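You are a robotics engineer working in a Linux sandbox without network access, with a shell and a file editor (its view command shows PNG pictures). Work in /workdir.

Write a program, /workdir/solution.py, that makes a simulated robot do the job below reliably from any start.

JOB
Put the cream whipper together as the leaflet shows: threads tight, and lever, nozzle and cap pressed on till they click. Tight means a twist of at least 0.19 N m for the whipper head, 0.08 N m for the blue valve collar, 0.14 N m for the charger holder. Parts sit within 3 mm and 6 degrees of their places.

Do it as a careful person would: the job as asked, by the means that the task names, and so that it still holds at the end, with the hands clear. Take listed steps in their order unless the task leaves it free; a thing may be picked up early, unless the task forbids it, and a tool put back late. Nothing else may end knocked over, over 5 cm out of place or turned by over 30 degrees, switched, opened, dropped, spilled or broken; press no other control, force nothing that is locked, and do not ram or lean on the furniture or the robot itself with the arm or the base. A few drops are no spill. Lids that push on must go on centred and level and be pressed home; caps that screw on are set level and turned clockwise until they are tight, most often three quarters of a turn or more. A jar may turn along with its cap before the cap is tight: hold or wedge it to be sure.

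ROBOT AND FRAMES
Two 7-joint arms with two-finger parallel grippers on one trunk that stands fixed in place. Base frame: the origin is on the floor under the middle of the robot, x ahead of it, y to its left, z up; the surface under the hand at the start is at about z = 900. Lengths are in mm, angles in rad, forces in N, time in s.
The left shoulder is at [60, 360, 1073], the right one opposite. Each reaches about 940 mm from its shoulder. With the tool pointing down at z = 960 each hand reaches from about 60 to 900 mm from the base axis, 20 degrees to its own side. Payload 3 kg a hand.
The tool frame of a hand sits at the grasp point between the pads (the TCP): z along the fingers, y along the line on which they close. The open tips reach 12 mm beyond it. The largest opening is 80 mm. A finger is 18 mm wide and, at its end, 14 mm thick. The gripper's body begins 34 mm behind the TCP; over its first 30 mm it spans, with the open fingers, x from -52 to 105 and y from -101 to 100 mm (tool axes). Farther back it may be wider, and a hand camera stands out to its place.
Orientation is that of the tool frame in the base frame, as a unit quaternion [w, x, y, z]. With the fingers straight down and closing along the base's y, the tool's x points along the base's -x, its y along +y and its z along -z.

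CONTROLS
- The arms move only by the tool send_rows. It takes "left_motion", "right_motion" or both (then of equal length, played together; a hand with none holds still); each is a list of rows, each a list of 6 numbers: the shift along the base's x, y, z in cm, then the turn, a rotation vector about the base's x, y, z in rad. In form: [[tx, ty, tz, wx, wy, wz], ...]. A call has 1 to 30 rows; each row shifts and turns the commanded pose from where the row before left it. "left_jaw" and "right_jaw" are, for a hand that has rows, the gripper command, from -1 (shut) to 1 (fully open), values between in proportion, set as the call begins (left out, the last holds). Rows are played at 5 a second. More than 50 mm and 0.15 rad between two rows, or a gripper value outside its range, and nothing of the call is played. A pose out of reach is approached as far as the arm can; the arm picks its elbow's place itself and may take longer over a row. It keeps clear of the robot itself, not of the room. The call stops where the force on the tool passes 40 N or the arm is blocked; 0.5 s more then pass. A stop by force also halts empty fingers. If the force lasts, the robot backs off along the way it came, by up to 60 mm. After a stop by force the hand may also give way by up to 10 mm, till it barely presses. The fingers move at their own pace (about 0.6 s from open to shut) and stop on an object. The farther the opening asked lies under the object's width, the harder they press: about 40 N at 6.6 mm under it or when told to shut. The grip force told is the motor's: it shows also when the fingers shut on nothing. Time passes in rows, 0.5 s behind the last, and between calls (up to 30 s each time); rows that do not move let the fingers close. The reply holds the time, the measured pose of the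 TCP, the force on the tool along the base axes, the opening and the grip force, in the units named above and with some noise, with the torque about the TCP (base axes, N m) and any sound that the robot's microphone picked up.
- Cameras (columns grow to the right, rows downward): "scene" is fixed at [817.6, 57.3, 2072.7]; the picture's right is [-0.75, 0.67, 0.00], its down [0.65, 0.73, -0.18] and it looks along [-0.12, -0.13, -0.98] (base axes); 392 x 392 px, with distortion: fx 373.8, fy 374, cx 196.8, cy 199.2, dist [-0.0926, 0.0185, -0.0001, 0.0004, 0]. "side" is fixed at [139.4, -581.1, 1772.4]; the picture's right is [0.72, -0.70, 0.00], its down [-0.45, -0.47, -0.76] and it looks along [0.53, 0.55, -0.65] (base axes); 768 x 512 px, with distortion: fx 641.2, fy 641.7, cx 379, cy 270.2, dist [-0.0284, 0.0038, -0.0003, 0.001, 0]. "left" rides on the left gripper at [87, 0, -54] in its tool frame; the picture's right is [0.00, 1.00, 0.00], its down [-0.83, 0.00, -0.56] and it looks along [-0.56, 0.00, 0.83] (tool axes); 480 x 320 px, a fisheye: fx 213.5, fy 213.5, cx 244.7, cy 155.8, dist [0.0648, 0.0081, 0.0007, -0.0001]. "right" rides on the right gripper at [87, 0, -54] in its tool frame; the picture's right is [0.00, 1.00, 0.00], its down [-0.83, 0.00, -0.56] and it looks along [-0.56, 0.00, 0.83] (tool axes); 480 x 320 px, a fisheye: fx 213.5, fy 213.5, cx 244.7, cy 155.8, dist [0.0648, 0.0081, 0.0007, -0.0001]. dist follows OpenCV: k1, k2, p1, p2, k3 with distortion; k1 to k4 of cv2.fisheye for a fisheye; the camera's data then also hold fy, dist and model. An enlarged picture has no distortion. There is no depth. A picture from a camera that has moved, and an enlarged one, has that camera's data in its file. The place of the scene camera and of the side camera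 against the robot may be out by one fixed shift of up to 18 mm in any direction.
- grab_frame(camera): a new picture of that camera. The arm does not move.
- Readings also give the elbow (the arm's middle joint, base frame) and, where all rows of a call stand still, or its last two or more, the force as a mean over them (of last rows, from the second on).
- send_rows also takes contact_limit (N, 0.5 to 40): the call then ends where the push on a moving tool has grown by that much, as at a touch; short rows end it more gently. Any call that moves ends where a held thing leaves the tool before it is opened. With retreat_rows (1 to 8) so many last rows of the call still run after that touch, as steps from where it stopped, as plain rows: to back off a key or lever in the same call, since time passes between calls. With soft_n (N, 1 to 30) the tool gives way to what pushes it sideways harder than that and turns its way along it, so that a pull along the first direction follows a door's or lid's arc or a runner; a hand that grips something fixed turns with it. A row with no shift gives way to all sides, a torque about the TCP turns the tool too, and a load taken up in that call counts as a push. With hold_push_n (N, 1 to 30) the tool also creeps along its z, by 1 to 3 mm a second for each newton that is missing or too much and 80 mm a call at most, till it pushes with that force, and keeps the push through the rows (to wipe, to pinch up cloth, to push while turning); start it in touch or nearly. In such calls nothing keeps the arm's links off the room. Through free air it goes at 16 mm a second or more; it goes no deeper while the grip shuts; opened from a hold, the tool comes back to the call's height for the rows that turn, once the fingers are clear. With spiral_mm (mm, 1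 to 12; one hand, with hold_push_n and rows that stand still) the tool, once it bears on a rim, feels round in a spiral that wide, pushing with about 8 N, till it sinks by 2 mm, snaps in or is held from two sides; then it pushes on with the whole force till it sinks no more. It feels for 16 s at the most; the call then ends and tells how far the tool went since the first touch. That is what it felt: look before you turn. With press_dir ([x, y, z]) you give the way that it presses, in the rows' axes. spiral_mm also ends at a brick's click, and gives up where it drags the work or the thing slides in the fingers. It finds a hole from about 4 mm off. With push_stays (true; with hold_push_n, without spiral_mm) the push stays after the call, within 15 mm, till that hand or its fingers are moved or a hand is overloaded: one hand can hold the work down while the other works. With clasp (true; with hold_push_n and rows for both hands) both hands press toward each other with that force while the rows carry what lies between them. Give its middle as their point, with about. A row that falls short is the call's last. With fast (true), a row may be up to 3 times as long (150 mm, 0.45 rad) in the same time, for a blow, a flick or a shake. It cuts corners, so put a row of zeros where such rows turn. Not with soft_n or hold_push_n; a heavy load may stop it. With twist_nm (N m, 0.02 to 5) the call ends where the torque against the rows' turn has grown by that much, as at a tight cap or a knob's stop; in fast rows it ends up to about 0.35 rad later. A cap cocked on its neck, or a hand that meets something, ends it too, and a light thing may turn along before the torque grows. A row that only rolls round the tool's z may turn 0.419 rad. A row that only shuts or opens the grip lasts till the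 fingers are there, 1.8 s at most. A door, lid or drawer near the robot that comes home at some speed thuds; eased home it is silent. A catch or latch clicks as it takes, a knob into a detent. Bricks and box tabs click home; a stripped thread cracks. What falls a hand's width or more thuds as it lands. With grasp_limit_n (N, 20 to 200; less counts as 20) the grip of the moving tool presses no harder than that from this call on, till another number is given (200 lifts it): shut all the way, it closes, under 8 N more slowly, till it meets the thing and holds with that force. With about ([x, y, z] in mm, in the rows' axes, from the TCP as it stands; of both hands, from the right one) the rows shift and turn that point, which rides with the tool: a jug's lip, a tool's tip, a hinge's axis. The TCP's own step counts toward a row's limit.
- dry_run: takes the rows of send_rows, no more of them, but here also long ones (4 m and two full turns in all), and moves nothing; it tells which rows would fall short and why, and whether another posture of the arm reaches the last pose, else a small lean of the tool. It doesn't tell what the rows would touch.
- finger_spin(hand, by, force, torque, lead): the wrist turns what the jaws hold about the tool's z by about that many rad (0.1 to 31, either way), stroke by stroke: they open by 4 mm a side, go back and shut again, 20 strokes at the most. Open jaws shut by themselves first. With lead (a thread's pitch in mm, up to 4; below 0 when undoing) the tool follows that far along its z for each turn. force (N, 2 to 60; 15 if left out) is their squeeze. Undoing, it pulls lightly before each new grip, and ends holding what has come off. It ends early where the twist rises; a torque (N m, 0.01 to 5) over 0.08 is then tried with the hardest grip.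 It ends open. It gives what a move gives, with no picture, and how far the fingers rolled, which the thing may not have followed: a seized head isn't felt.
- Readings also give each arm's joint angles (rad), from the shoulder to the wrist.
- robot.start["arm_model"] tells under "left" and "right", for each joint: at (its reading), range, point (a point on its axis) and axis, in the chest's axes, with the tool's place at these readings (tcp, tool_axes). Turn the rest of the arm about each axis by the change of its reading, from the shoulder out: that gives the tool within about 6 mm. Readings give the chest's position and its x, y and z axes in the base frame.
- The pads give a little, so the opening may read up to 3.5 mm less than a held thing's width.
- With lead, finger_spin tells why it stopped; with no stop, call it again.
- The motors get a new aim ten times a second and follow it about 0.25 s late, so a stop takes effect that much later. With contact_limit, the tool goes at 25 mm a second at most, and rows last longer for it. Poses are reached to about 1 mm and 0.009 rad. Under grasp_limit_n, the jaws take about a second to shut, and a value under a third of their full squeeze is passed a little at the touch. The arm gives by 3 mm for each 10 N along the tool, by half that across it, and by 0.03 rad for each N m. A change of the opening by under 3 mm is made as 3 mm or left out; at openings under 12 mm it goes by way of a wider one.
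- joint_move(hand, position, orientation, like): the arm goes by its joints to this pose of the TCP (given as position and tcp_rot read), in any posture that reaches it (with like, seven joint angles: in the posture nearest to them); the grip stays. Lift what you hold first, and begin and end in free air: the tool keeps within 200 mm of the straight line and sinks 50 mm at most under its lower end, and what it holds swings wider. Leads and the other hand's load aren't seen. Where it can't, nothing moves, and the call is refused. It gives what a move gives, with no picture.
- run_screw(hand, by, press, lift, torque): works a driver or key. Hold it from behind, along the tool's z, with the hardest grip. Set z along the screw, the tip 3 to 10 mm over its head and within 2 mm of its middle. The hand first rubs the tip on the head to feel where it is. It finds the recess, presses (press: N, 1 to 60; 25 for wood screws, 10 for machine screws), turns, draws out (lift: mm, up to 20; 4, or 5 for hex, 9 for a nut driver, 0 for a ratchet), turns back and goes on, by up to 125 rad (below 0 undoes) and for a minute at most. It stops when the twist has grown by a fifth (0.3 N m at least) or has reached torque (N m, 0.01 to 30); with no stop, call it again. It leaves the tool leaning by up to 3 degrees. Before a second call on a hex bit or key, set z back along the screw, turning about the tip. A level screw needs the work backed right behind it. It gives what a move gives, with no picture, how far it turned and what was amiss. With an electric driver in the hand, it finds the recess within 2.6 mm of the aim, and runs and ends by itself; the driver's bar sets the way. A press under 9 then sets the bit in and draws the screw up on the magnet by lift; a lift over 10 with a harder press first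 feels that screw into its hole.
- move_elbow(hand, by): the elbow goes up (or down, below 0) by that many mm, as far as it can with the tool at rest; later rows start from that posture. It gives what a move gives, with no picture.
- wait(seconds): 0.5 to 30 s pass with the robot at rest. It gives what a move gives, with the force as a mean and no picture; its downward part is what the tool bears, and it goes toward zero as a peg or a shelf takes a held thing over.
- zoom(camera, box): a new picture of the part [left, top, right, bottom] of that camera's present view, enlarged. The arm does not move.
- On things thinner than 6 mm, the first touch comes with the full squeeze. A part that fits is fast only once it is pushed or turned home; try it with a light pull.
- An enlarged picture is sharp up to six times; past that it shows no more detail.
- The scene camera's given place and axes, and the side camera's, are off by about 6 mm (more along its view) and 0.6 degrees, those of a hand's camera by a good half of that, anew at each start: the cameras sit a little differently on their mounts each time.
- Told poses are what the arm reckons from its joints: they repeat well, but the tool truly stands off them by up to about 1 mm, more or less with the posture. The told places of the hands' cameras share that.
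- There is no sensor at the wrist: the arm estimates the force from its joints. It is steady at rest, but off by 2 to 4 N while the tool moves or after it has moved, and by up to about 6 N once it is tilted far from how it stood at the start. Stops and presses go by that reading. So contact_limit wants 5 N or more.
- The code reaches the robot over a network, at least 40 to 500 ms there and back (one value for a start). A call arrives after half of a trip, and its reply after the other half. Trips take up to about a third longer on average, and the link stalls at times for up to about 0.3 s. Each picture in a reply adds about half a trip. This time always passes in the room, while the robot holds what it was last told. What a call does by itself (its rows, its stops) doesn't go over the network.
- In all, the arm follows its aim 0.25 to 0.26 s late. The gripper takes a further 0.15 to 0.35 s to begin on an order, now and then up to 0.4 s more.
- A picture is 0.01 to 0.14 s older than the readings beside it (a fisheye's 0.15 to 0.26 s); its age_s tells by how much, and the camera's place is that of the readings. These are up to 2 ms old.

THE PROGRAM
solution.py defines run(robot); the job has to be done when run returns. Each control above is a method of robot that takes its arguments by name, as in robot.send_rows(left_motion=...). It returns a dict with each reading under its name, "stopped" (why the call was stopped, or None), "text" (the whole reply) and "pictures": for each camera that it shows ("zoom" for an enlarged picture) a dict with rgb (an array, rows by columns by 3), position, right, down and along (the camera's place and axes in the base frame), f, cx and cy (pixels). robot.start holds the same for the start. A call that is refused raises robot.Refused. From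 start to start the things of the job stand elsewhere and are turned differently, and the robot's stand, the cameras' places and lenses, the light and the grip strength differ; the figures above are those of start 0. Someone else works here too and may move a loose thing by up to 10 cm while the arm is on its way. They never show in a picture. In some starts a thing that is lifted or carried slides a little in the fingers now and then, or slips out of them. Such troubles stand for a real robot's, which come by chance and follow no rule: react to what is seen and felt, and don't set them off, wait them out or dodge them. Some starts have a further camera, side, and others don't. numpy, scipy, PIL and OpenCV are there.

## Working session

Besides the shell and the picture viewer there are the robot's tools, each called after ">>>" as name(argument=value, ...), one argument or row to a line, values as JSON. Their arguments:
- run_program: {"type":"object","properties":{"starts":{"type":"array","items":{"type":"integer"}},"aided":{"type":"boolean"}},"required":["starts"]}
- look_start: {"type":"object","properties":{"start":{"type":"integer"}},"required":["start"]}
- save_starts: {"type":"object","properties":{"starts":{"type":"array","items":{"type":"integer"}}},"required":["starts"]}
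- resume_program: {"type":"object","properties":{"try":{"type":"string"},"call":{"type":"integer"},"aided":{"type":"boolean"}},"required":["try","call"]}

Start 0 reads:
clock: 0.0
left_position: [615.6, 292.8, 1286.0]
left_tcp_rot: [0.0, 0.0, 1.0, 0.0]
left_force: [0.0, 0.0, 0.0]
left_ft_torque: [0.0, 0.0, 0.0]
left_opening: 79.9
left_finger_force: 0.0
left_joint angles: [0.075, 0.037, 0.045, 1.47, -0.002, 1.635, 0.12]
left_elbow: [152.9, 349.0, 1386.1]
right_position: [588.5, -194.6, 1302.7]
right_tcp_rot: [0.0, 0.0, 1.0, 0.0]
right_force: [0.0, 0.0, 0.0]
right_ft_torque: [0.0, 0.0, 0.0]
right_opening: 79.9
right_finger_force: 0.1
right_joint angles: [0.204, 0.033, 0.101, 1.429, -0.003, 1.679, 0.305]
right_elbow: [149.1, -333.0, 1385.9]
chest position: [-0.1, -0.0, 1073.0]
chest axes: [[1.0, -0.0002, 0.0], [0.0002, 1.0, 0.0], [0.0, 0.0, 1.0]]
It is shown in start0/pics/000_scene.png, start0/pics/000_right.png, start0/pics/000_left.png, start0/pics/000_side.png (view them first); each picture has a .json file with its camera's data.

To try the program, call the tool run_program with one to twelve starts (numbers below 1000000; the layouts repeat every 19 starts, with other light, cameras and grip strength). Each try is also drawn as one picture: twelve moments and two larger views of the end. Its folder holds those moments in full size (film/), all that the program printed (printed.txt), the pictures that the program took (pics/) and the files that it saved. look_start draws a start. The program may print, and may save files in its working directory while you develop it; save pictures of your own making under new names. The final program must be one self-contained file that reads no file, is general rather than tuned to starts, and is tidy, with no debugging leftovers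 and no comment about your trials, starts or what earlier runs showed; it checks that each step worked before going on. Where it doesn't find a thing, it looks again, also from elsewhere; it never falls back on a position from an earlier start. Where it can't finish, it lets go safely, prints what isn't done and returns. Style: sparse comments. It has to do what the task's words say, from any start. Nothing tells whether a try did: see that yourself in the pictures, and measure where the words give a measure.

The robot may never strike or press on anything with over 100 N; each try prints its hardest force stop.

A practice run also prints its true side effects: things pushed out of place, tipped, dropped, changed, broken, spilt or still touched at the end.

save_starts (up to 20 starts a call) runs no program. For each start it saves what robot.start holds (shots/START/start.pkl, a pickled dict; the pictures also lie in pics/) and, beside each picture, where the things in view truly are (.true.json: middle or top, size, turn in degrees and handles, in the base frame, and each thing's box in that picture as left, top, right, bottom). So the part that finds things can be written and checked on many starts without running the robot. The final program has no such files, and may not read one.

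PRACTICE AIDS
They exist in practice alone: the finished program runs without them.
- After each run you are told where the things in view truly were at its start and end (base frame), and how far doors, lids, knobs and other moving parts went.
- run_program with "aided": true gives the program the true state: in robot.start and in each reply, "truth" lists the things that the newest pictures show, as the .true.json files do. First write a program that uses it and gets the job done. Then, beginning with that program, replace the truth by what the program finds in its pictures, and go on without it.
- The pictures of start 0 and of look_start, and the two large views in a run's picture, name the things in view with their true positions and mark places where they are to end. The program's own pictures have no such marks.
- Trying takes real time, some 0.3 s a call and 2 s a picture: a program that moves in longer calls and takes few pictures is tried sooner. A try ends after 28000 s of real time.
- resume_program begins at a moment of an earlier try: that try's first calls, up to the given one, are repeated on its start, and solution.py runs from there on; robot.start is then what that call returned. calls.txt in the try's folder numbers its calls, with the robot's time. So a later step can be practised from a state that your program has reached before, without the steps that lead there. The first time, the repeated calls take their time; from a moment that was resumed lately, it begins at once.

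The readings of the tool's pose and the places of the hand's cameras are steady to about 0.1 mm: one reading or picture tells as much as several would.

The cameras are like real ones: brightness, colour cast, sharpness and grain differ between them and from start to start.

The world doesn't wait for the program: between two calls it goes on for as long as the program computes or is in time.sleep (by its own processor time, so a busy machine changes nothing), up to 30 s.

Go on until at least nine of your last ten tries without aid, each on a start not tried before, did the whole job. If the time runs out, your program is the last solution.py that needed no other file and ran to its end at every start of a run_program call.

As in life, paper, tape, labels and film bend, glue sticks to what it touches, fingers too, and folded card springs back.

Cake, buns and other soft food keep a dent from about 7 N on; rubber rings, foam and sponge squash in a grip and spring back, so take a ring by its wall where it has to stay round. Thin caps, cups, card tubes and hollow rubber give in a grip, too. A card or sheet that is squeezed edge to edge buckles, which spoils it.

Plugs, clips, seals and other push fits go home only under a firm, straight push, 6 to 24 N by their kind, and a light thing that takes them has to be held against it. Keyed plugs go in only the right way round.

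```bash
cd /workdir; ls -laR . | head -50; for f in start0/pics/*.json; do echo $f; cat $f; echo; done; nproc; free -g; python3 -c "import cv2, scipy, numpy; print(cv2.__version__, scipy.__version__, numpy.__version__)"; pip list 2>/dev/null
```

```text
.:
total 16
drwxr-xr-x  4 agent agent 4096 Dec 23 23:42 .
drwxr-xr-x 22 root  root  4096 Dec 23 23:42 ..
drwxr-xr-x  2 agent agent 4096 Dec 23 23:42 pics
drwxr-xr-x  3 agent agent 4096 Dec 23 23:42 start0

./pics:
total 8
drwxr-xr-x 2 agent agent 4096 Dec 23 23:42 .
drwxr-xr-x 4 agent agent 4096 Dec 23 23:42 ..

./start0:
total 12
drwxr-xr-x 3 agent agent 4096 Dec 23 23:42 .
drwxr-xr-x 4 agent agent 4096 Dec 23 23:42 ..
drwxr-xr-x 2 agent agent 4096 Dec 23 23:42 pics

./start0/pics:
total 1312
drwxr-xr-x 2 agent agent   4096 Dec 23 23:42 .
drwxr-xr-x 3 agent agent   4096 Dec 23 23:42 ..
-rw-r--r-- 1 agent agent    268 Jan  1  1970 000_left.json
-rw-r--r-- 1 agent agent 268728 Jan  1  1970 000_left.png
-rw-r--r-- 1 agent agent    272 Jan  1  1970 000_right.json
-rw-r--r-- 1 agent agent 218357 Jan  1  1970 000_right.png
-rw-r--r-- 1 agent agent    274 Jan  1  1970 000_scene.json
-rw-r--r-- 1 agent agent 265261 Jan  1  1970 000_scene.png
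-rw-r--r-- 1 agent agent    273 Jan  1  1970 000_side.json
-rw-r--r-- 1 agent agent 558322 Jan  1  1970 000_side.png
start0/pics/000_left.json
{"position": [528.3, 292.6, 1338.9], "right": [-0.0, 1.0, -0.0002], "down": [0.8276, 0.0001, 0.5613], "along": [0.5613, -0.0001, -0.8276], "f": 213.5, "cx": 244.7, "cy": 155.8, "fy": 213.5, "dist": [0.0648, 0.0081, 0.0007, -0.0001], "model": "fisheye", "age_s": 0.186}
start0/pics/000_right.json
{"position": [502.5, -194.8, 1356.5], "right": [-0.0001, 1.0, -0.0006], "down": [0.8274, 0.0004, 0.5617], "along": [0.5617, -0.0004, -0.8274], "f": 213.5, "cx": 244.7, "cy": 155.8, "fy": 213.5, "dist": [0.0648, 0.0081, 0.0007, -0.0001], "model": "fisheye", "age_s": 0.191}
start0/pics/000_scene.json
{"position": [817.6, 57.3, 2072.7], "right": [-0.7466, 0.6652, 0.0], "down": [0.6544, 0.7345, -0.1796], "along": [-0.1195, -0.1341, -0.9837], "f": 373.8, "cx": 196.8, "cy": 199.2, "fy": 374.0, "dist": [-0.0926, 0.0185, -0.0001, 0.0004, 0], "model": "radial", "age_s": 0.044}
start0/pics/000_side.json
{"position": [139.4, -581.1, 1772.4], "right": [0.7182, -0.6959, 0.0], "down": [-0.4521, -0.4665, -0.7602], "along": [0.529, 0.546, -0.6496], "f": 641.2, "cx": 379.0, "cy": 270.2, "fy": 641.7, "dist": [-0.0284, 0.0038, -0.0003, 0.001, 0], "model": "radial", "age_s": 0.048}
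2
               total        used        free      shared  buff/cache   available
Mem:               3           0           3           0           0           3
Swap:              0           0           0
4.12.0 1.16.1 2.3.5
```

View /workdir/start0/pics/000_scene.png

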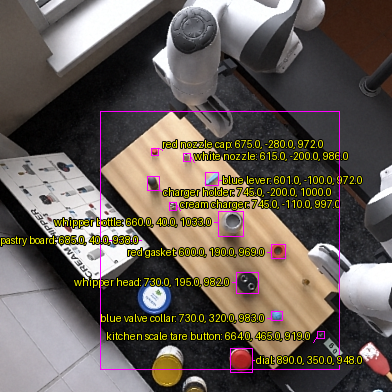

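View /workdir/start0/pics/000_side.png

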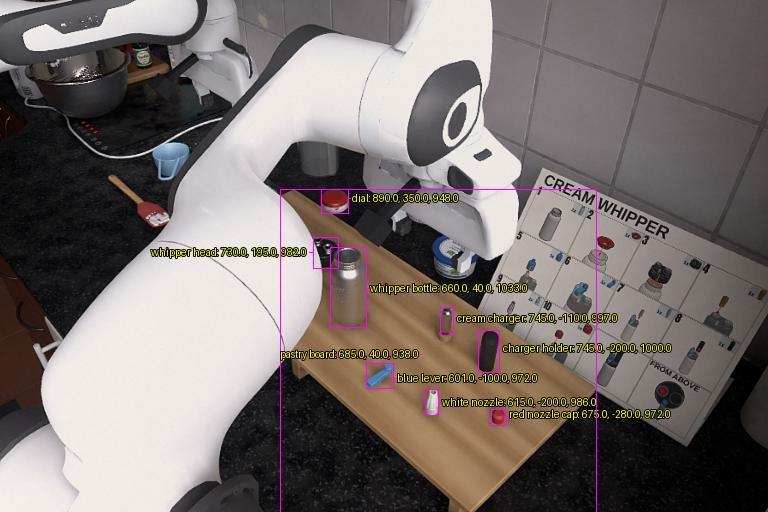

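View /workdir/start0/pics/000_left.png

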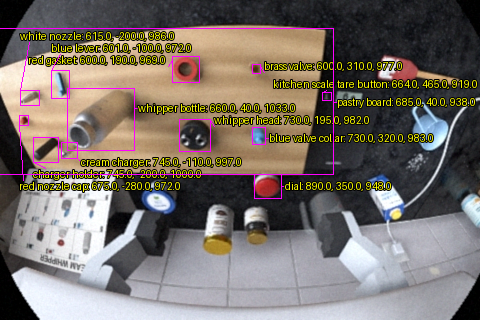

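View /workdir/start0/pics/000_right.png

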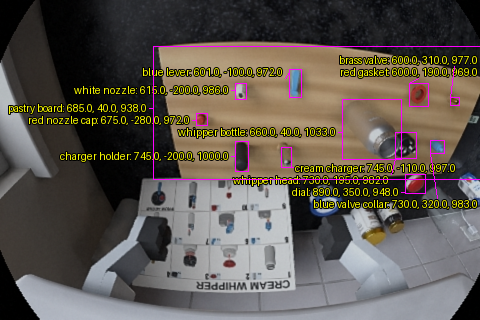

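>>> save_starts(
  starts=[0,1,2,3,4,5,6,7,8,9,10,11,12,13,14,15,16,17,18],
)

```text
shots/0: start.pkl, pics/000_scene.true.json, pics/000_right.true.json, pics/000_left.true.json, pics/000_side.true.json
shots/1: start.pkl, pics/000_scene.true.json, pics/000_right.true.json, pics/000_left.true.json, pics/000_side.true.json
shots/2: start.pkl, pics/000_scene.true.json, pics/000_right.true.json, pics/000_left.true.json, pics/000_side.true.json
shots/3: start.pkl, pics/000_scene.true.json, pics/000_right.true.json, pics/000_left.true.json, pics/000_side.true.json
shots/4: start.pkl, pics/000_scene.true.json, pics/000_right.true.json, pics/000_left.true.json, pics/000_side.true.json
shots/5: start.pkl, pics/000_scene.true.json, pics/000_right.true.json, pics/000_left.true.json, pics/000_side.true.json
shots/6: start.pkl, pics/000_scene.true.json, pics/000_right.true.json, pics/000_left.true.json, pics/000_side.true.json
shots/7: start.pkl, pics/000_scene.true.json, pics/000_right.true.json, pics/000_left.true.json, pics/000_side.true.json
shots/8: start.pkl, pics/000_scene.true.json, pics/000_right.true.json, pics/000_left.true.json, pics/000_side.true.json
shots/9: start.pkl, pics/000_scene.true.json, pics/000_right.true.json, pics/000_left.true.json, pics/000_side.true.json
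shots/10: start.pkl, pics/000_scene.true.json, pics/000_right.true.json, pics/000_left.true.json, pics/000_side.true.json
shots/11: start.pkl, pics/000_scene.true.json, pics/000_right.true.json, pics/000_left.true.json, pics/000_side.true.json
shots/12: start.pkl, pics/000_scene.true.json, pics/000_right.true.json, pics/000_left.true.json, pics/000_side.true.json
shots/13: start.pkl, pics/000_scene.true.json, pics/000_right.true.json, pics/000_left.true.json, pics/000_side.true.json
shots/14: start.pkl, pics/000_scene.true.json, pics/000_right.true.json, pics/000_left.true.json, pics/000_side.true.json
shots/15: start.pkl, pics/000_scene.true.json, pics/000_right.true.json, pics/000_left.true.json, pics/000_side.true.json
shots/16: start.pkl, pics/000_scene.true.json, pics/000_right.true.json, pics/000_left.true.json, pics/000_side.true.json
shots/17: start.pkl, pics/000_scene.true.json, pics/000_right.true.json, pics/000_left.true.json, pics/000_side.true.json
shots/18: start.pkl, pics/000_scene.true.json, pics/000_right.true.json, pics/000_left.true.json, pics/000_side.true.json
```

```bash
cd /workdir; cat > solution.py <<'EOF'
import numpy as np
def run(robot):
    print(robot.start.keys())
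    print(robot.start['text'])
    print(robot.start['arm_model'])
    print(robot.start.get('truth'))
    print([a for a in dir(robot)])
    r=robot.zoom(camera='side', box=[470,160,768,450])
    print(r['text']); print({k:(v if k!='rgb' else v.shape) for k,v in r['pictures']['zoom'].items()})
    robot.zoom(camera='side', box=[520,180,650,290])
    robot.zoom(camera='side', box=[620,230,750,340])
    robot.zoom(camera='side', box=[490,240,620,350])
    robot.zoom(camera='side', box=[590,300,730,430])
    robot.zoom(camera='right', box=[130,170,330,300])
EOF
```

```text
(no output)
```

>>> run_program(
  starts=[0],
  aided=true,
)

```text
start 0: the program ran to its end; ended at 1 s after 6 calls; force stops 0; side effects: none; picture: runs/002_start0/film.png
truly, at the start (base frame, mm): whipper bottle middle [660.0, 40.0, 1033.0], turned -90.0 degrees; red gasket middle [600.0, 190.0, 969.0], turned -90.0 degrees; brass valve middle [600.0, 310.0, 977.0], turned -90.0 degrees; cream charger middle [745.0, -110.0, 997.0], turned -90.0 degrees; whipper head middle [730.0, 195.0, 982.0], turned -90.0 degrees; blue valve collar middle [730.0, 320.0, 983.0], turned -90.0 degrees; blue lever middle [601.0, -100.0, 972.0], turned -90.0 degrees; charger holder middle [745.0, -200.0, 1000.0], turned -90.0 degrees; white nozzle middle [615.0, -200.0, 986.0], turned -90.0 degrees; red nozzle cap middle [675.0, -280.0, 972.0], turned -90.0 degrees; kitchen scale tare button middle [664.0, 465.0, 919.0], slid to -0.0 (shut 0.0, open 2.0); pastry board middle [685.0, 40.0, 938.0], turned -90.0 degrees; dial middle [890.0, 350.0, 948.0], turned to 0.0 degrees (shut 0.0, open 355.0)
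truly, at the end (base frame, mm): whipper bottle middle [660.0, 40.0, 1033.0], turned -90.0 degrees; red gasket middle [600.0, 190.0, 969.0], turned -90.0 degrees; brass valve middle [600.0, 310.0, 977.0], turned -90.0 degrees; cream charger middle [745.0, -110.0, 997.0], turned -90.0 degrees; whipper head middle [730.0, 195.0, 982.0], turned -90.0 degrees; blue valve collar middle [730.0, 320.0, 983.0], turned -90.0 degrees; blue lever middle [601.0, -100.0, 972.0], turned -90.0 degrees; charger holder middle [745.0, -200.0, 1000.0], turned -90.0 degrees; white nozzle middle [615.0, -200.0, 986.0], turned -90.0 degrees; red nozzle cap middle [675.0, -280.0, 972.0], turned -90.0 degrees; kitchen scale tare button middle [664.0, 465.0, 919.0], slid to -0.0 (shut 0.0, open 2.0); pastry board middle [685.0, 40.0, 938.0], turned -90.0 degrees; dial middle [890.0, 350.0, 948.0], turned to 0.0 degrees (shut 0.0, open 355.0)
truly, parts that move: kitchen scale tare button slides from 0 (shut) to 2 (open) mm: -0 at the start, -0 to -0 on the way, -0 at the end; dial turns from 0 (shut) to 355 (open) degrees: 0 at the start, 0 to 0 on the way, 0 at the end
], 'size': [43.0, 43.0, 11.0], 'yaw': -90.0, 'tilt': 0, 'foot_top_z': [964.0, 975.0]}, {'name': 'brass valve', 'centre': [600.0, 310.0, 977.0], 'size': [12.0, 12.0, 26.0], 'yaw': -90.0, 'tilt': 0, 'foot_top_z': [964.0, 989.0]}, {'name': 'cream charger', 'centre': [745.0, -110.0, 997.0], 'size': [18.0, 18.0, 66.0], 'yaw': -90.0, 'tilt': 0, 'foot_top_z': [964.0, 1029.0]}, {'name': 'whipper head', 'centre': [730.0, 195.0, 982.0], 'size': [58.0, 58.0, 37.0], 'yaw': -90.0, 'tilt': 0, 'foot_top_z': [964.0, 1001.0]}, {'name': 'blue valve collar', 'centre': [730.0, 320.0, 983.0], 'size': [25.0, 25.0, 38.0], 'yaw': -90.0, 'tilt': 0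, 'foot_top_z': [964.0, 1002.0]}, {'name': 'blue lever', 'centre': [601.0, -100.0, 972.0], 'size': [14.0, 50.0, 16.0], 'yaw': -90.0, 'tilt': 0, 'foot_top_z': [964.0, 980.0]}, {'name': 'charger holder', 'centre': [745.0, -200.0, 1000.0], 'size': [26.0, 26.0, 72.0], 'yaw': -90.0, 'tilt': 0, 'foot_top_z': [964.0, 1036.0]}, {'name': 'white nozzle', 'centre': [615.0, -200.0, 986.0], 'size': [19.0, 19.0, 44.0], 'yaw': -90.0, 'tilt': 0, 'foot_top_z': [964.0, 1008.0]}, {'name': 'red nozzle cap', 'centre': [675.0, -280.0, 972.0], 'size': [19.0, 19.0, 16.0], 'yaw': -90.0, 'tilt': 0, 'foot_top_z': [964.0, 980.0]}, {'name': 'kitchen scale tare button', 'centre': [664.0, 465.0, 919.0], 'handles': [[664.0, 465.0, 921.0]], 'moves': 'slides', 'axis': [0.0, 0.0, -1.0], 'now': -0.0, 'shut_open': [0.0, 2.0]}, {'name': 'pastry board', 'centre': [685.0, 40.0, 938.0], 'size': [780.0, 310.0, 76.0], 'yaw': -90.0, 'tilt': 0, 'foot_top_z': [900.0, 976.0]}, {'name': 'dial', 'centre': [890.0, 350.0, 948.0], 'moves': 'turns', 'axis': [0.0, 0.0, -1.0], 'pivot': [890.0, 350.0, 939.0], 'now': 0.0, 'shut_open': [0.0, 355.0]}]
['Refused', '__class__', '__delattr__', '__dict__', '__dir__', '__doc__', '__eq__', '__firstlineno__', '__format__', '__ge__', '__getattr__', '__getattribute__', '__getstate__', '__gt__', '__hash__', '__init__', '__init_subclass__', '__le__', '__lt__', '__module__', '__ne__', '__new__', '__reduce__', '__reduce_ex__', '__repr__', '__setattr__', '__sizeof__', '__static_attributes__', '__str__', '__subclasshook__', '__weakref__', '_answer', '_n', 'start']
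1.75 times; it has an f, cx and cy of its own
{'position': array([ 139.4, -581.1, 1772.4]), 'right': array([ 0.7182, -0.6959,  0.    ]), 'down': array([-0.4521, -0.4665, -0.7602]), 'along': array([ 0.529 ,  0.546 , -0.6496]), 'f': 1121.0, 'cx': 47.0, 'cy': 194.1, 'age_s': 0.048, 'rgb': (512, 768, 3)}
```

```bash
cd /workdir; ls -R runs/002_start0; cat runs/002_start0/printed.txt; cat runs/002_start0/calls.txt; cat shots/0/pics/000_scene.true.json; ls shots/*/pics | head -30
```

```text
runs/002_start0:
calls.txt
film
film.png
pics
printed.txt
solution.py

runs/002_start0/film:
00_0s.png
01_0s.png
02_0s.png
03_0s.png
04_0s.png
05_0s.png
06_1s.png
07_1s.png
08_1s.png
09_1s.png
10_1s.png
11_1s.png

runs/002_start0/pics:
000_left.json
000_left.png
000_right.json
000_right.png
000_scene.json
000_scene.png
000_side.json
000_side.png
001_zoom.json
001_zoom.png
002_zoom.json
002_zoom.png
003_zoom.json
003_zoom.png
004_zoom.json
004_zoom.png
005_zoom.json
005_zoom.png
006_zoom.json
006_zoom.png
dict_keys(['stopped', 'text', 'clock', 'left_position', 'left_tcp_rot', 'left_force', 'left_ft_torque', 'left_opening', 'left_finger_force', 'left_joint angles', 'left_elbow', 'right_position', 'right_tcp_rot', 'right_force', 'right_ft_torque', 'right_opening', 'right_finger_force', 'right_joint angles', 'right_elbow', 'chest position', 'chest axes', 'truth', 'pictures', 'arm_model'])
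clock: 0.0
left_position: [615.6, 292.8, 1286.0]
left_tcp_rot: [0.0, 0.0, 1.0, 0.0]
left_force: [0.0, 0.0, 0.0]
left_ft_torque: [0.0, 0.0, 0.0]
left_opening: 79.9
left_finger_force: 0.0
left_joint angles: [0.075, 0.037, 0.045, 1.47, -0.002, 1.635, 0.12]
left_elbow: [152.9, 349.0, 1386.1]
right_position: [588.5, -194.6, 1302.7]
right_tcp_rot: [0.0, 0.0, 1.0, 0.0]
right_force: [0.0, 0.0, 0.0]
right_ft_torque: [0.0, 0.0, 0.0]
right_opening: 79.9
right_finger_force: 0.1
right_joint angles: [0.204, 0.033, 0.101, 1.429, -0.003, 1.679, 0.305]
right_elbow: [149.1, -333.0, 1385.9]
chest position: [-0.1, -0.0, 1073.0]
chest axes: [[1.0, -0.0002, 0.0], [0.0002, 1.0, 0.0], [0.0, 0.0, 1.0]]
{'left': {'at': [0.07575, 0.03595, 0.04555, 1.46992, -0.00175, 1.63572, 0.12113], 'range': [[-2.86234, 2.86234], [-1.72788, 1.72788], [-2.86234, 2.86234], [0.10472, 3.03687], [-2.86234, 2.86234], [-0.57596, 3.12414], [-3.64774, 2.07694]], 'point': [[60.0, 360.0, 0.0], [60.0, 360.0, 0.0], [71.3, 359.1, 315.8], [153.2, 349.2, 312.8], [528.2, 303.6, 420.1], [528.2, 303.6, 420.1], [615.6, 293.0, 313.1]], 'axis': [[0.0, 0.0, -1.0], [0.0758, 0.9971, 0.0], [-0.0358, 0.0027, -0.9994], [0.1211, 0.9926, -0.0016], [-0.9906, 0.1207, -0.065], [0.1209, 0.9927, 0.0001], [-0.0002, -0.0001, 1.0]], 'slides': [False, False, False, False, False, False, False], 'tcp': [615.6, 293.0, 213.1], 'tool_axes': [[-1.0, 0.0, -0.0002], [0.0, 1.0, 0.0001], [0.0002, 0.0001, -1.0]]}, 'right': {'at': [0.20455, 0.03316, 0.10158, 1.42942, -0.00349, 1.67901, 0.30561], 'range': [[-2.86234, 2.86234], [-1.72788, 1.72788], [-2.86234, 2.86234], [0.10472, 3.03687], [-2.86234, 2.86234], [-0.57596, 3.12414], [-3.64774, 2.07694]], 'point': [[60.0, -360.0, 0.0], [60.0, -360.0, 0.0], [70.2, -357.9, 315.8], [148.9, -333.0, 313.1], [504.5, -221.1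, 436.7], [504.5, -221.1, 436.7], [588.4, -194.6, 329.7]], 'axis': [[0.0, 0.0, 1.0], [-0.2031, 0.9792, 0.0], [0.0324, 0.0067, 0.9995], [-0.3014, 0.9535, 0.0034], [0.948, 0.2993, 0.1082], [-0.301, 0.9536, -0.0002], [0.0003, -0.0001, -1.0]], 'slides': [False, False, False, False, False, False, False], 'tcp': [588.5, -194.6, 229.7], 'tool_axes': [[-1.0, -0.0002, -0.0003], [-0.0002, 1.0, -0.0001], [0.0003, -0.0001, -1.0]]}}
[{'name': 'whipper bottle', 'centre': [660.0, 40.0, 1033.0], 'size': [60.0, 60.0, 138.0], 'yaw': -90.0, 'tilt': 0, 'foot_top_z': [964.0, 1102.0]}, {'name': 'red gasket', 'centre': [600.0, 190.0, 969.0], 'size': [43.0, 43.0, 11.0], 'yaw': -90.0, 'tilt': 0, 'foot_top_z': [964.0, 975.0]}, {'name': 'brass valve', 'centre': [600.0, 310.0, 977.0], 'size': [12.0, 12.0, 26.0], 'yaw': -90.0, 'tilt': 0, 'foot_top_z': [964.0, 989.0]}, {'name': 'cream charger', 'centre': [745.0, -110.0, 997.0], 'size': [18.0, 18.0, 66.0], 'yaw': -90.0, 'tilt': 0, 'foot_top_z': [964.0, 1029.0]}, {'name': 'whipper head', 'centre': [730.0, 195.0, 982.0], 'size': [58.0, 58.0, 37.0], 'yaw': -90.0, 'tilt': 0, 'foot_top_z': [964.0, 1001.0]}, {'name': 'blue valve collar', 'centre': [730.0, 320.0, 983.0], 'size': [25.0, 25.0, 38.0], 'yaw': -90.0, 'tilt': 0, 'foot_top_z': [964.0, 1002.0]}, {'name': 'blue lever', 'centre': [601.0, -100.0, 972.0], 'size': [14.0, 50.0, 16.0], 'yaw': -90.0, 'tilt': 0, 'foot_top_z': [964.0, 980.0]}, {'name': 'charger holder', 'centre': [745.0, -200.0, 1000.0], 'size': [26.0, 26.0, 72.0], 'yaw': -90.0, 'tilt': 0, 'foot_top_z': [964.0, 1036.0]}, {'name': 'white nozzle', 'centre': [615.0, -200.0, 986.0], 'size': [19.0, 19.0, 44.0], 'yaw': -90.0, 'tilt': 0, 'foot_top_z': [964.0, 1008.0]}, {'name': 'red nozzle cap', 'centre': [675.0, -280.0, 972.0], 'size': [19.0, 19.0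, 16.0], 'yaw': -90.0, 'tilt': 0, 'foot_top_z': [964.0, 980.0]}, {'name': 'kitchen scale tare button', 'centre': [664.0, 465.0, 919.0], 'handles': [[664.0, 465.0, 921.0]], 'moves': 'slides', 'axis': [0.0, 0.0, -1.0], 'now': -0.0, 'shut_open': [0.0, 2.0]}, {'name': 'pastry board', 'centre': [685.0, 40.0, 938.0], 'size': [780.0, 310.0, 76.0], 'yaw': -90.0, 'tilt': 0, 'foot_top_z': [900.0, 976.0]}, {'name': 'dial', 'centre': [890.0, 350.0, 948.0], 'moves': 'turns', 'axis': [0.0, 0.0, -1.0], 'pivot': [890.0, 350.0, 939.0], 'now': 0.0, 'shut_open': [0.0, 355.0]}]
['Refused', '__class__', '__delattr__', '__dict__', '__dir__', '__doc__', '__eq__', '__firstlineno__', '__format__', '__ge__', '__getattr__', '__getattribute__', '__getstate__', '__gt__', '__hash__', '__init__', '__init_subclass__', '__le__', '__lt__', '__module__', '__ne__', '__new__', '__reduce__', '__reduce_ex__', '__repr__', '__setattr__', '__sizeof__', '__static_attributes__', '__str__', '__subclasshook__', '__weakref__', '_answer', '_n', 'start']
1.75 times; it has an f, cx and cy of its own
{'position': array([ 139.4, -581.1, 1772.4]), 'right': array([ 0.7182, -0.6959,  0.    ]), 'down': array([-0.4521, -0.4665, -0.7602]), 'along': array([ 0.529 ,  0.546 , -0.6496]), 'f': 1121.0, 'cx': 47.0, 'cy': 194.1, 'age_s': 0.048, 'rgb': (512, 768, 3)}
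1 0.1 s zoom
2 0.3 s zoom
3 0.5 s zoom
4 0.7 s zoom
5 0.9 s zoom
6 1.1 s zoom
{"time_s": 0.0, "things": [{"name": "whipper bottle", "centre": [660.0, 40.0, 1033.0], "size": [60.0, 60.0, 138.0], "yaw": -90.0, "tilt": 0, "foot_top_z": [964.0, 1102.0], "box": [218, 211, 243, 236]}, {"name": "red gasket", "centre": [600.0, 190.0, 969.0], "size": [43.0, 43.0, 11.0], "yaw": -90.0, "tilt": 0, "foot_top_z": [964.0, 975.0], "box": [271, 244, 285, 258]}, {"name": "brass valve", "centre": [600.0, 310.0, 977.0], "size": [12.0, 12.0, 26.0], "yaw": -90.0, "tilt": 0, "foot_top_z": [964.0, 989.0]}, {"name": "cream charger", "centre": [745.0, -110.0, 997.0], "size": [18.0, 18.0, 66.0], "yaw": -90.0, "tilt": 0, "foot_top_z": [964.0, 1029.0], "box": [169, 202, 176, 210]}, {"name": "whipper head", "centre": [730.0, 195.0, 982.0], "size": [58.0, 58.0, 37.0], "yaw": -90.0, "tilt": 0, "foot_top_z": [964.0, 1001.0], "box": [236, 272, 258, 293]}, {"name": "blue valve collar", "centre": [730.0, 320.0, 983.0], "size": [25.0, 25.0, 38.0], "yaw": -90.0, "tilt": 0, "foot_top_z": [964.0, 1002.0], "box": [271, 311, 282, 320]}, {"name": "blue lever", "centre": [601.0, -100.0, 972.0], "size": [14.0, 50.0, 16.0], "yaw": -90.0, "tilt": 0, "foot_top_z": [964.0, 980.0], "box": [205, 172, 218, 185]}, {"name": "charger holder", "centre": [745.0, -200.0, 1000.0], "size": [26.0, 26.0, 72.0], "yaw": -90.0, "tilt": 0, "foot_top_z": [964.0, 1036.0], "box": [147, 176, 159, 190]}, {"name": "white nozzle", "centre": [615.0, -200.0, 986.0], "size": [19.0, 19.0, 44.0], "yaw": -90.0, "tilt": 0, "foot_top_z": [964.0, 1008.0], "box": [183, 153, 190, 161]}, {"name": "red nozzle cap", "centre": [675.0, -280.0, 972.0], "size": [19.0, 19.0, 16.0], "yaw": -90.0, "tilt": 0, "foot_top_z": [964.0, 980.0], "box": [151, 148, 158, 155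]}, {"name": "kitchen scale tare button", "centre": [664.0, 465.0, 919.0], "handles": [[664.0, 465.0, 921.0]], "moves": "slides", "axis": [0.0, 0.0, -1.0], "now": -0.0, "shut_open": [0.0, 2.0], "box": [317, 331, 324, 338]}, {"name": "pastry board", "centre": [685.0, 40.0, 938.0], "size": [780.0, 310.0, 76.0], "yaw": -90.0, "tilt": 0, "foot_top_z": [900.0, 976.0], "box": [100, 111, 339, 369]}, {"name": "dial", "centre": [890.0, 350.0, 948.0], "moves": "turns", "axis": [0.0, 0.0, -1.0], "pivot": [890.0, 350.0, 939.0], "now": 0.0, "shut_open": [0.0, 355.0], "box": [230, 348, 252, 372]}]}shots/0/pics:
000_left.json
000_left.png
000_left.true.json
000_right.json
000_right.png
000_right.true.json
000_scene.json
000_scene.png
000_scene.true.json
000_side.json
000_side.png
000_side.true.json

shots/1/pics:
000_left.json
000_left.png
000_left.true.json
000_right.json
000_right.png
000_right.true.json
000_scene.json
000_scene.png
000_scene.true.json
000_side.json
000_side.png
000_side.true.json

shots/10/pics:
000_left.json
```

View /workdir/runs/002_start0/pics/001_zoom.png

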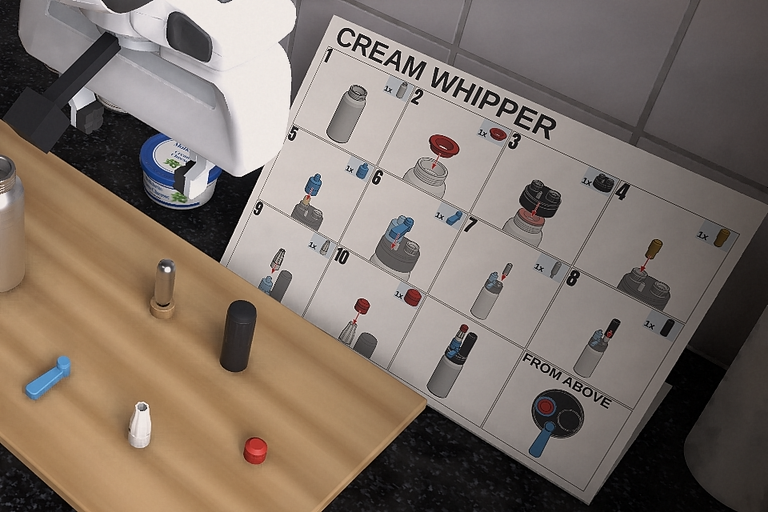

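View /workdir/runs/002_start0/pics/002_zoom.png

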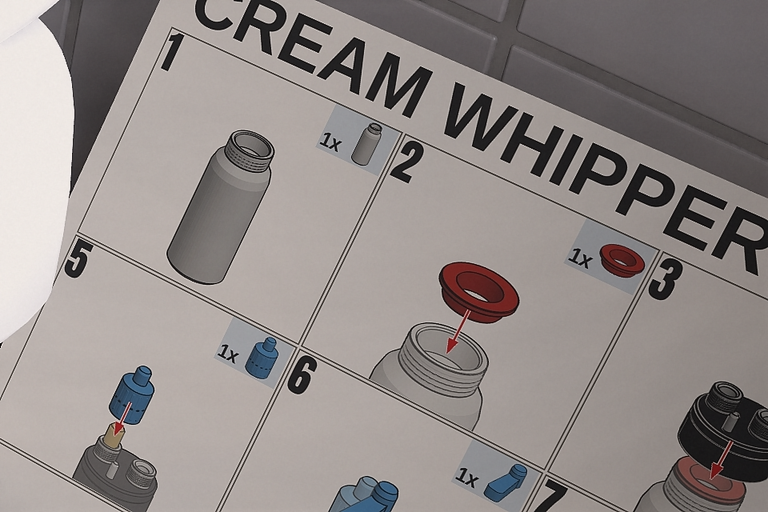

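View /workdir/runs/002_start0/pics/005_zoom.png

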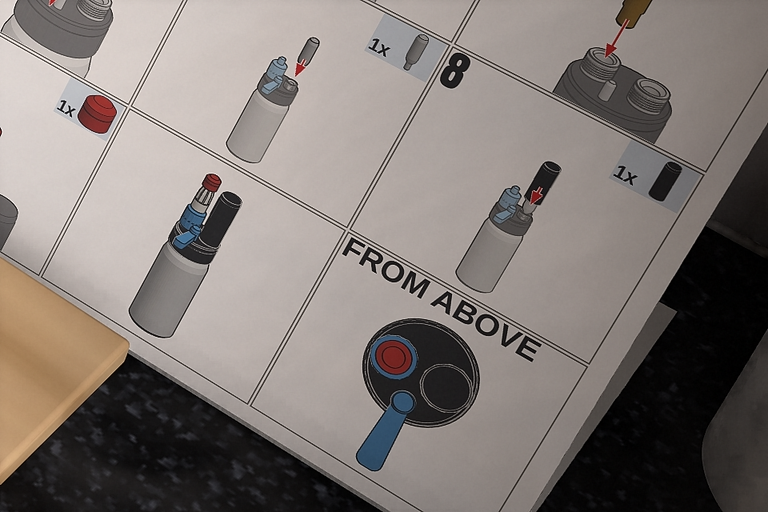

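```bash
cd /workdir; python3 - <<'EOF'
import json,glob,pickle,os
import numpy as np
for s in range(19):
    T={}
    for f in glob.glob(f'shots/{s}/pics/*.true.json'):
        for t in json.load(open(f))['things']: T[t['name']]=t
    st=pickle.load(open(f'shots/{s}/start.pkl','rb'))
    print(s, list(st['pictures'].keys()), st['left_position'], st['right_position'], st['chest position'])
    print('   ', '; '.join(f"{n.split()[-1]} {[int(v) for v in t['centre']]} {t.get('yaw')}" for n,t in T.items()))
EOF
```

```text
0 ['scene', 'right', 'left', 'side'] [615.6, 292.8, 1286.0] [588.5, -194.6, 1302.7] [-0.1, -0.0, 1073.0]
    bottle [660, 40, 1033] -90.0; gasket [600, 190, 969] -90.0; valve [600, 310, 977] -90.0; charger [745, -110, 997] -90.0; head [730, 195, 982] -90.0; collar [730, 320, 983] -90.0; lever [601, -100, 972] -90.0; holder [745, -200, 1000] -90.0; nozzle [615, -200, 986] -90.0; cap [675, -280, 972] -90.0; button [664, 465, 919] None; board [685, 40, 938] -90.0; dial [890, 350, 948] None
1 ['scene', 'right', 'left', 'side'] [473.2, 106.5, 1264.7] [559.8, -272.6, 1269.0] [-0.2, -0.0, 1072.9]
    bottle [660, -60, 1033] -90.0; gasket [600, 90, 969] -90.0; valve [600, 210, 977] -90.0; charger [745, -210, 997] -90.0; head [730, 95, 982] -90.0; collar [730, 220, 983] -90.0; lever [601, -200, 972] -90.0; holder [745, -300, 1000] -90.0; nozzle [615, -300, 986] -90.0; cap [675, -380, 972] -90.0; board [685, -60, 938] -90.0
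2 ['scene', 'right', 'left', 'side'] [450.5, 180.0, 1301.6] [526.7, -192.5, 1258.0] [-0.2, -0.0, 1072.8]
    bottle [660, -10, 1033] -90.0; gasket [600, 140, 969] -90.0; valve [600, 260, 977] -90.0; charger [745, -160, 997] -90.0; head [730, 145, 982] -90.0; collar [730, 270, 983] -90.0; lever [601, -150, 972] -90.0; holder [745, -250, 1000] -90.0; nozzle [615, -250, 986] -90.0; cap [675, -330, 972] -90.0; board [685, -10, 938] -90.0
3 ['scene', 'right', 'left', 'side'] [531.9, 131.9, 1284.3] [572.0, -305.6, 1275.2] [-0.2, -0.0, 1073.0]
    bottle [660, -60, 1033] -90.0; gasket [600, 90, 969] -90.0; valve [600, 210, 977] -90.0; charger [745, -210, 997] -90.0; head [730, 95, 982] -90.0; collar [730, 220, 983] -90.0; lever [601, -200, 972] -90.0; holder [745, -300, 1000] -90.0; nozzle [615, -300, 986] -90.0; cap [675, -380, 972] -90.0; board [685, -60, 938] -90.0
4 ['scene', 'right', 'left', 'side'] [492.8, 143.7, 1323.8] [554.6, -385.5, 1292.9] [0.0, 0.0, 1073.1]
    bottle [710, -160, 1033] -90.0; gasket [650, -10, 969] -90.0; valve [650, 110, 977] -90.0; charger [795, -310, 997] -90.0; head [780, -5, 982] -90.0; collar [780, 120, 983] -90.0; lever [651, -300, 972] -90.0; holder [795, -400, 1000] -90.0; nozzle [665, -400, 986] -90.0; cap [725, -480, 972] -90.0; board [735, -160, 938] -90.0
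5 ['scene', 'right', 'left', 'side'] [502.6, 120.2, 1349.8] [547.8, -386.7, 1363.1] [-0.1, 0.0, 1073.0]
    bottle [710, -160, 1033] -90.0; gasket [650, -10, 969] -90.0; valve [650, 110, 977] -90.0; charger [795, -310, 997] -90.0; head [780, -5, 982] -90.0; collar [780, 120, 983] -90.0; lever [651, -300, 972] -90.0; holder [795, -400, 1000] -90.0; nozzle [665, -400, 986] -90.0; cap [725, -480, 972] -90.0
6 ['scene', 'right', 'left', 'side'] [480.4, 181.3, 1346.2] [549.3, -231.3, 1342.1] [0.0, -0.1, 1072.8]
    bottle [660, -60, 1033] -90.0; gasket [600, 90, 969] -90.0; valve [600, 210, 977] -90.0; charger [745, -210, 997] -90.0; head [730, 95, 982] -90.0; collar [730, 220, 983] -90.0; lever [601, -200, 972] -90.0; holder [745, -300, 1000] -90.0; nozzle [615, -300, 986] -90.0; cap [675, -380, 972] -90.0; board [685, -60, 938] -90.0
7 ['scene', 'right', 'left', 'side'] [469.0, 126.5, 1308.7] [499.3, -215.9, 1320.0] [0.0, -0.0, 1073.1]
    bottle [660, -60, 1033] -90.0; gasket [600, 90, 969] -90.0; valve [600, 210, 977] -90.0; charger [745, -210, 997] -90.0; head [730, 95, 982] -90.0; collar [730, 220, 983] -90.0; lever [601, -200, 972] -90.0; holder [745, -300, 1000] -90.0; nozzle [615, -300, 986] -90.0; cap [675, -380, 972] -90.0; board [685, -60, 938] -90.0
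8 ['scene', 'right', 'left', 'side'] [472.7, 106.4, 1303.8] [412.9, -365.6, 1259.1] [-0.1, -0.1, 1072.8]
    bottle [660, -160, 1033] -90.0; gasket [600, -10, 969] -90.0; valve [600, 110, 977] -90.0; charger [745, -310, 997] -90.0; head [730, -5, 982] -90.0; collar [730, 120, 983] -90.0; lever [601, -300, 972] -90.0; holder [745, -400, 1000] -90.0; nozzle [615, -400, 986] -90.0; cap [675, -480, 972] -90.0
9 ['scene', 'right', 'left', 'side'] [535.4, 193.2, 1321.5] [609.7, -338.5, 1282.3] [-0.0, -0.2, 1073.0]
    bottle [660, -60, 1033] -90.0; gasket [600, 90, 969] -90.0; valve [600, 210, 977] -90.0; charger [745, -210, 997] -90.0; head [730, 95, 982] -90.0; collar [730, 220, 983] -90.0; lever [601, -200, 972] -90.0; holder [745, -300, 1000] -90.0; nozzle [615, -300, 986] -90.0; cap [675, -380, 972] -90.0; board [685, -60, 938] -90.0
10 ['scene', 'right', 'left', 'side'] [528.7, 180.8, 1328.8] [542.9, -213.3, 1321.8] [0.0, 0.1, 1073.0]
    bottle [710, -10, 1033] -90.0; gasket [650, 140, 969] -90.0; valve [650, 260, 977] -90.0; charger [795, -160, 997] -90.0; head [780, 145, 982] -90.0; collar [780, 270, 983] -90.0; lever [651, -150, 972] -90.0; holder [795, -250, 1000] -90.0; nozzle [665, -250, 986] -90.0; cap [725, -330, 972] -90.0
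11 ['scene', 'right', 'left', 'side'] [503.6, 191.4, 1346.7] [616.6, -270.3, 1263.2] [0.0, 0.0, 1073.1]
    bottle [660, -60, 1033] -90.0; gasket [600, 90, 969] -90.0; valve [600, 210, 977] -90.0; charger [745, -210, 997] -90.0; head [730, 95, 982] -90.0; collar [730, 220, 983] -90.0; lever [601, -200, 972] -90.0; holder [745, -300, 1000] -90.0; nozzle [615, -300, 986] -90.0; cap [675, -380, 972] -90.0; board [685, -60, 938] -90.0
12 ['scene', 'right', 'left', 'side'] [490.0, 177.0, 1269.1] [550.0, -173.2, 1341.1] [-0.0, -0.1, 1073.1]
    bottle [660, -10, 1033] -90.0; gasket [600, 140, 969] -90.0; valve [600, 260, 977] -90.0; charger [745, -160, 997] -90.0; head [730, 145, 982] -90.0; collar [730, 270, 983] -90.0; lever [601, -150, 972] -90.0; holder [745, -250, 1000] -90.0; nozzle [615, -250, 986] -90.0; cap [675, -330, 972] -90.0; board [685, -10, 938] -90.0
13 ['scene', 'right', 'left', 'side'] [467.5, 129.9, 1366.0] [482.9, -417.1, 1301.4] [0.1, -0.1, 1073.0]
    bottle [710, -160, 1033] -90.0; gasket [650, -10, 969] -90.0; valve [650, 110, 977] -90.0; charger [795, -310, 997] -90.0; head [780, -5, 982] -90.0; collar [780, 120, 983] -90.0; lever [651, -300, 972] -90.0; holder [795, -400, 1000] -90.0; nozzle [665, -400, 986] -90.0; cap [725, -480, 972] -90.0
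14 ['scene', 'right', 'left', 'side'] [472.7, 110.1, 1351.0] [553.9, -316.5, 1262.5] [-0.1, 0.2, 1073.1]
    bottle [710, -160, 1033] -90.0; gasket [650, -10, 969] -90.0; valve [650, 110, 977] -90.0; charger [795, -310, 997] -90.0; head [780, -5, 982] -90.0; collar [780, 120, 983] -90.0; lever [651, -300, 972] -90.0; holder [795, -400, 1000] -90.0; nozzle [665, -400, 986] -90.0; cap [725, -480, 972] -90.0; board [735, -160, 938] -90.0
15 ['scene', 'right', 'left', 'side'] [461.3, 150.4, 1352.7] [534.3, -288.8, 1360.1] [0.0, -0.1, 1073.0]
    bottle [660, -60, 1033] -90.0; gasket [600, 90, 969] -90.0; valve [600, 210, 977] -90.0; charger [745, -210, 997] -90.0; head [730, 95, 982] -90.0; collar [730, 220, 983] -90.0; lever [601, -200, 972] -90.0; holder [745, -300, 1000] -90.0; nozzle [615, -300, 986] -90.0; cap [675, -380, 972] -90.0
16 ['scene', 'right', 'left', 'side'] [523.8, 178.7, 1257.3] [475.9, -203.7, 1326.4] [0.1, -0.1, 1073.1]
    bottle [660, -10, 1033] -90.0; gasket [600, 140, 969] -90.0; valve [600, 260, 977] -90.0; charger [745, -160, 997] -90.0; head [730, 145, 982] -90.0; collar [730, 270, 983] -90.0; lever [601, -150, 972] -90.0; holder [745, -250, 1000] -90.0; nozzle [615, -250, 986] -90.0; cap [675, -330, 972] -90.0; board [685, -10, 938] -90.0; button [664, 415, 919] None
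17 ['scene', 'right', 'left', 'side'] [472.6, 108.4, 1351.6] [534.6, -308.1, 1301.3] [-0.0, 0.0, 1072.8]
    bottle [660, -60, 1033] -90.0; gasket [600, 90, 969] -90.0; valve [600, 210, 977] -90.0; charger [745, -210, 997] -90.0; head [730, 95, 982] -90.0; collar [730, 220, 983] -90.0; lever [601, -200, 972] -90.0; holder [745, -300, 1000] -90.0; nozzle [615, -300, 986] -90.0; cap [675, -380, 972] -90.0
18 ['scene', 'right', 'left', 'side'] [462.2, 148.6, 1343.4] [571.1, -353.9, 1269.8] [-0.0, 0.1, 1072.9]
    bottle [660, -110, 1033] -90.0; gasket [600, 40, 969] -90.0; valve [600, 160, 977] -90.0; charger [745, -260, 997] -90.0; head [730, 45, 982] -90.0; collar [730, 170, 983] -90.0; lever [601, -250, 972] -90.0; holder [745, -350, 1000] -90.0; nozzle [615, -350, 986] -90.0; cap [675, -430, 972] -90.0; board [685, -110, 938] -90.0
```

View /workdir/runs/002_start0/pics/003_zoom.png

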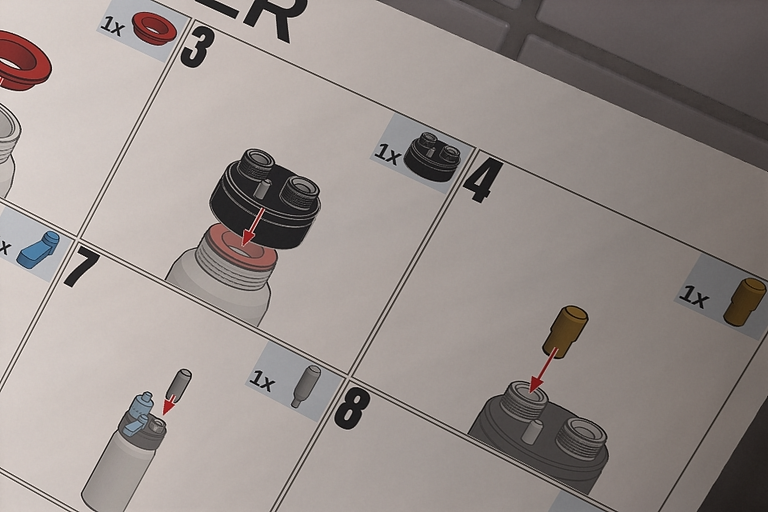

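View /workdir/runs/002_start0/pics/004_zoom.png

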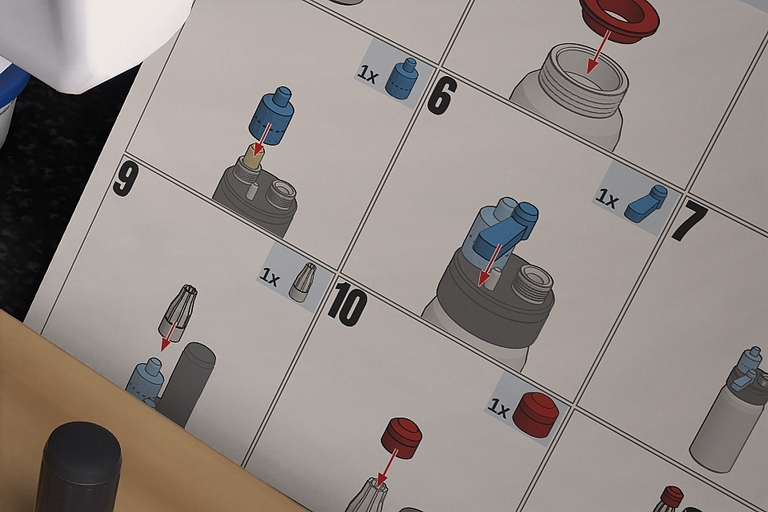

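```bash
cd /workdir; mkdir -p tmp; python3 - <<'EOF'
import cv2, numpy as np
rows=[]
for s in [1,4,8,10]:
    rows.append(np.hstack([cv2.imread(f'shots/{s}/pics/000_left.png'),cv2.imread(f'shots/{s}/pics/000_right.png'),cv2.resize(cv2.imread(f'shots/{s}/pics/000_scene.png'),(320,320)),cv2.resize(cv2.imread(f'shots/{s}/pics/000_side.png'),(480,320))]))
cv2.imwrite('tmp/m.png',np.vstack(rows))
EOF
```

```text
(no output)
```

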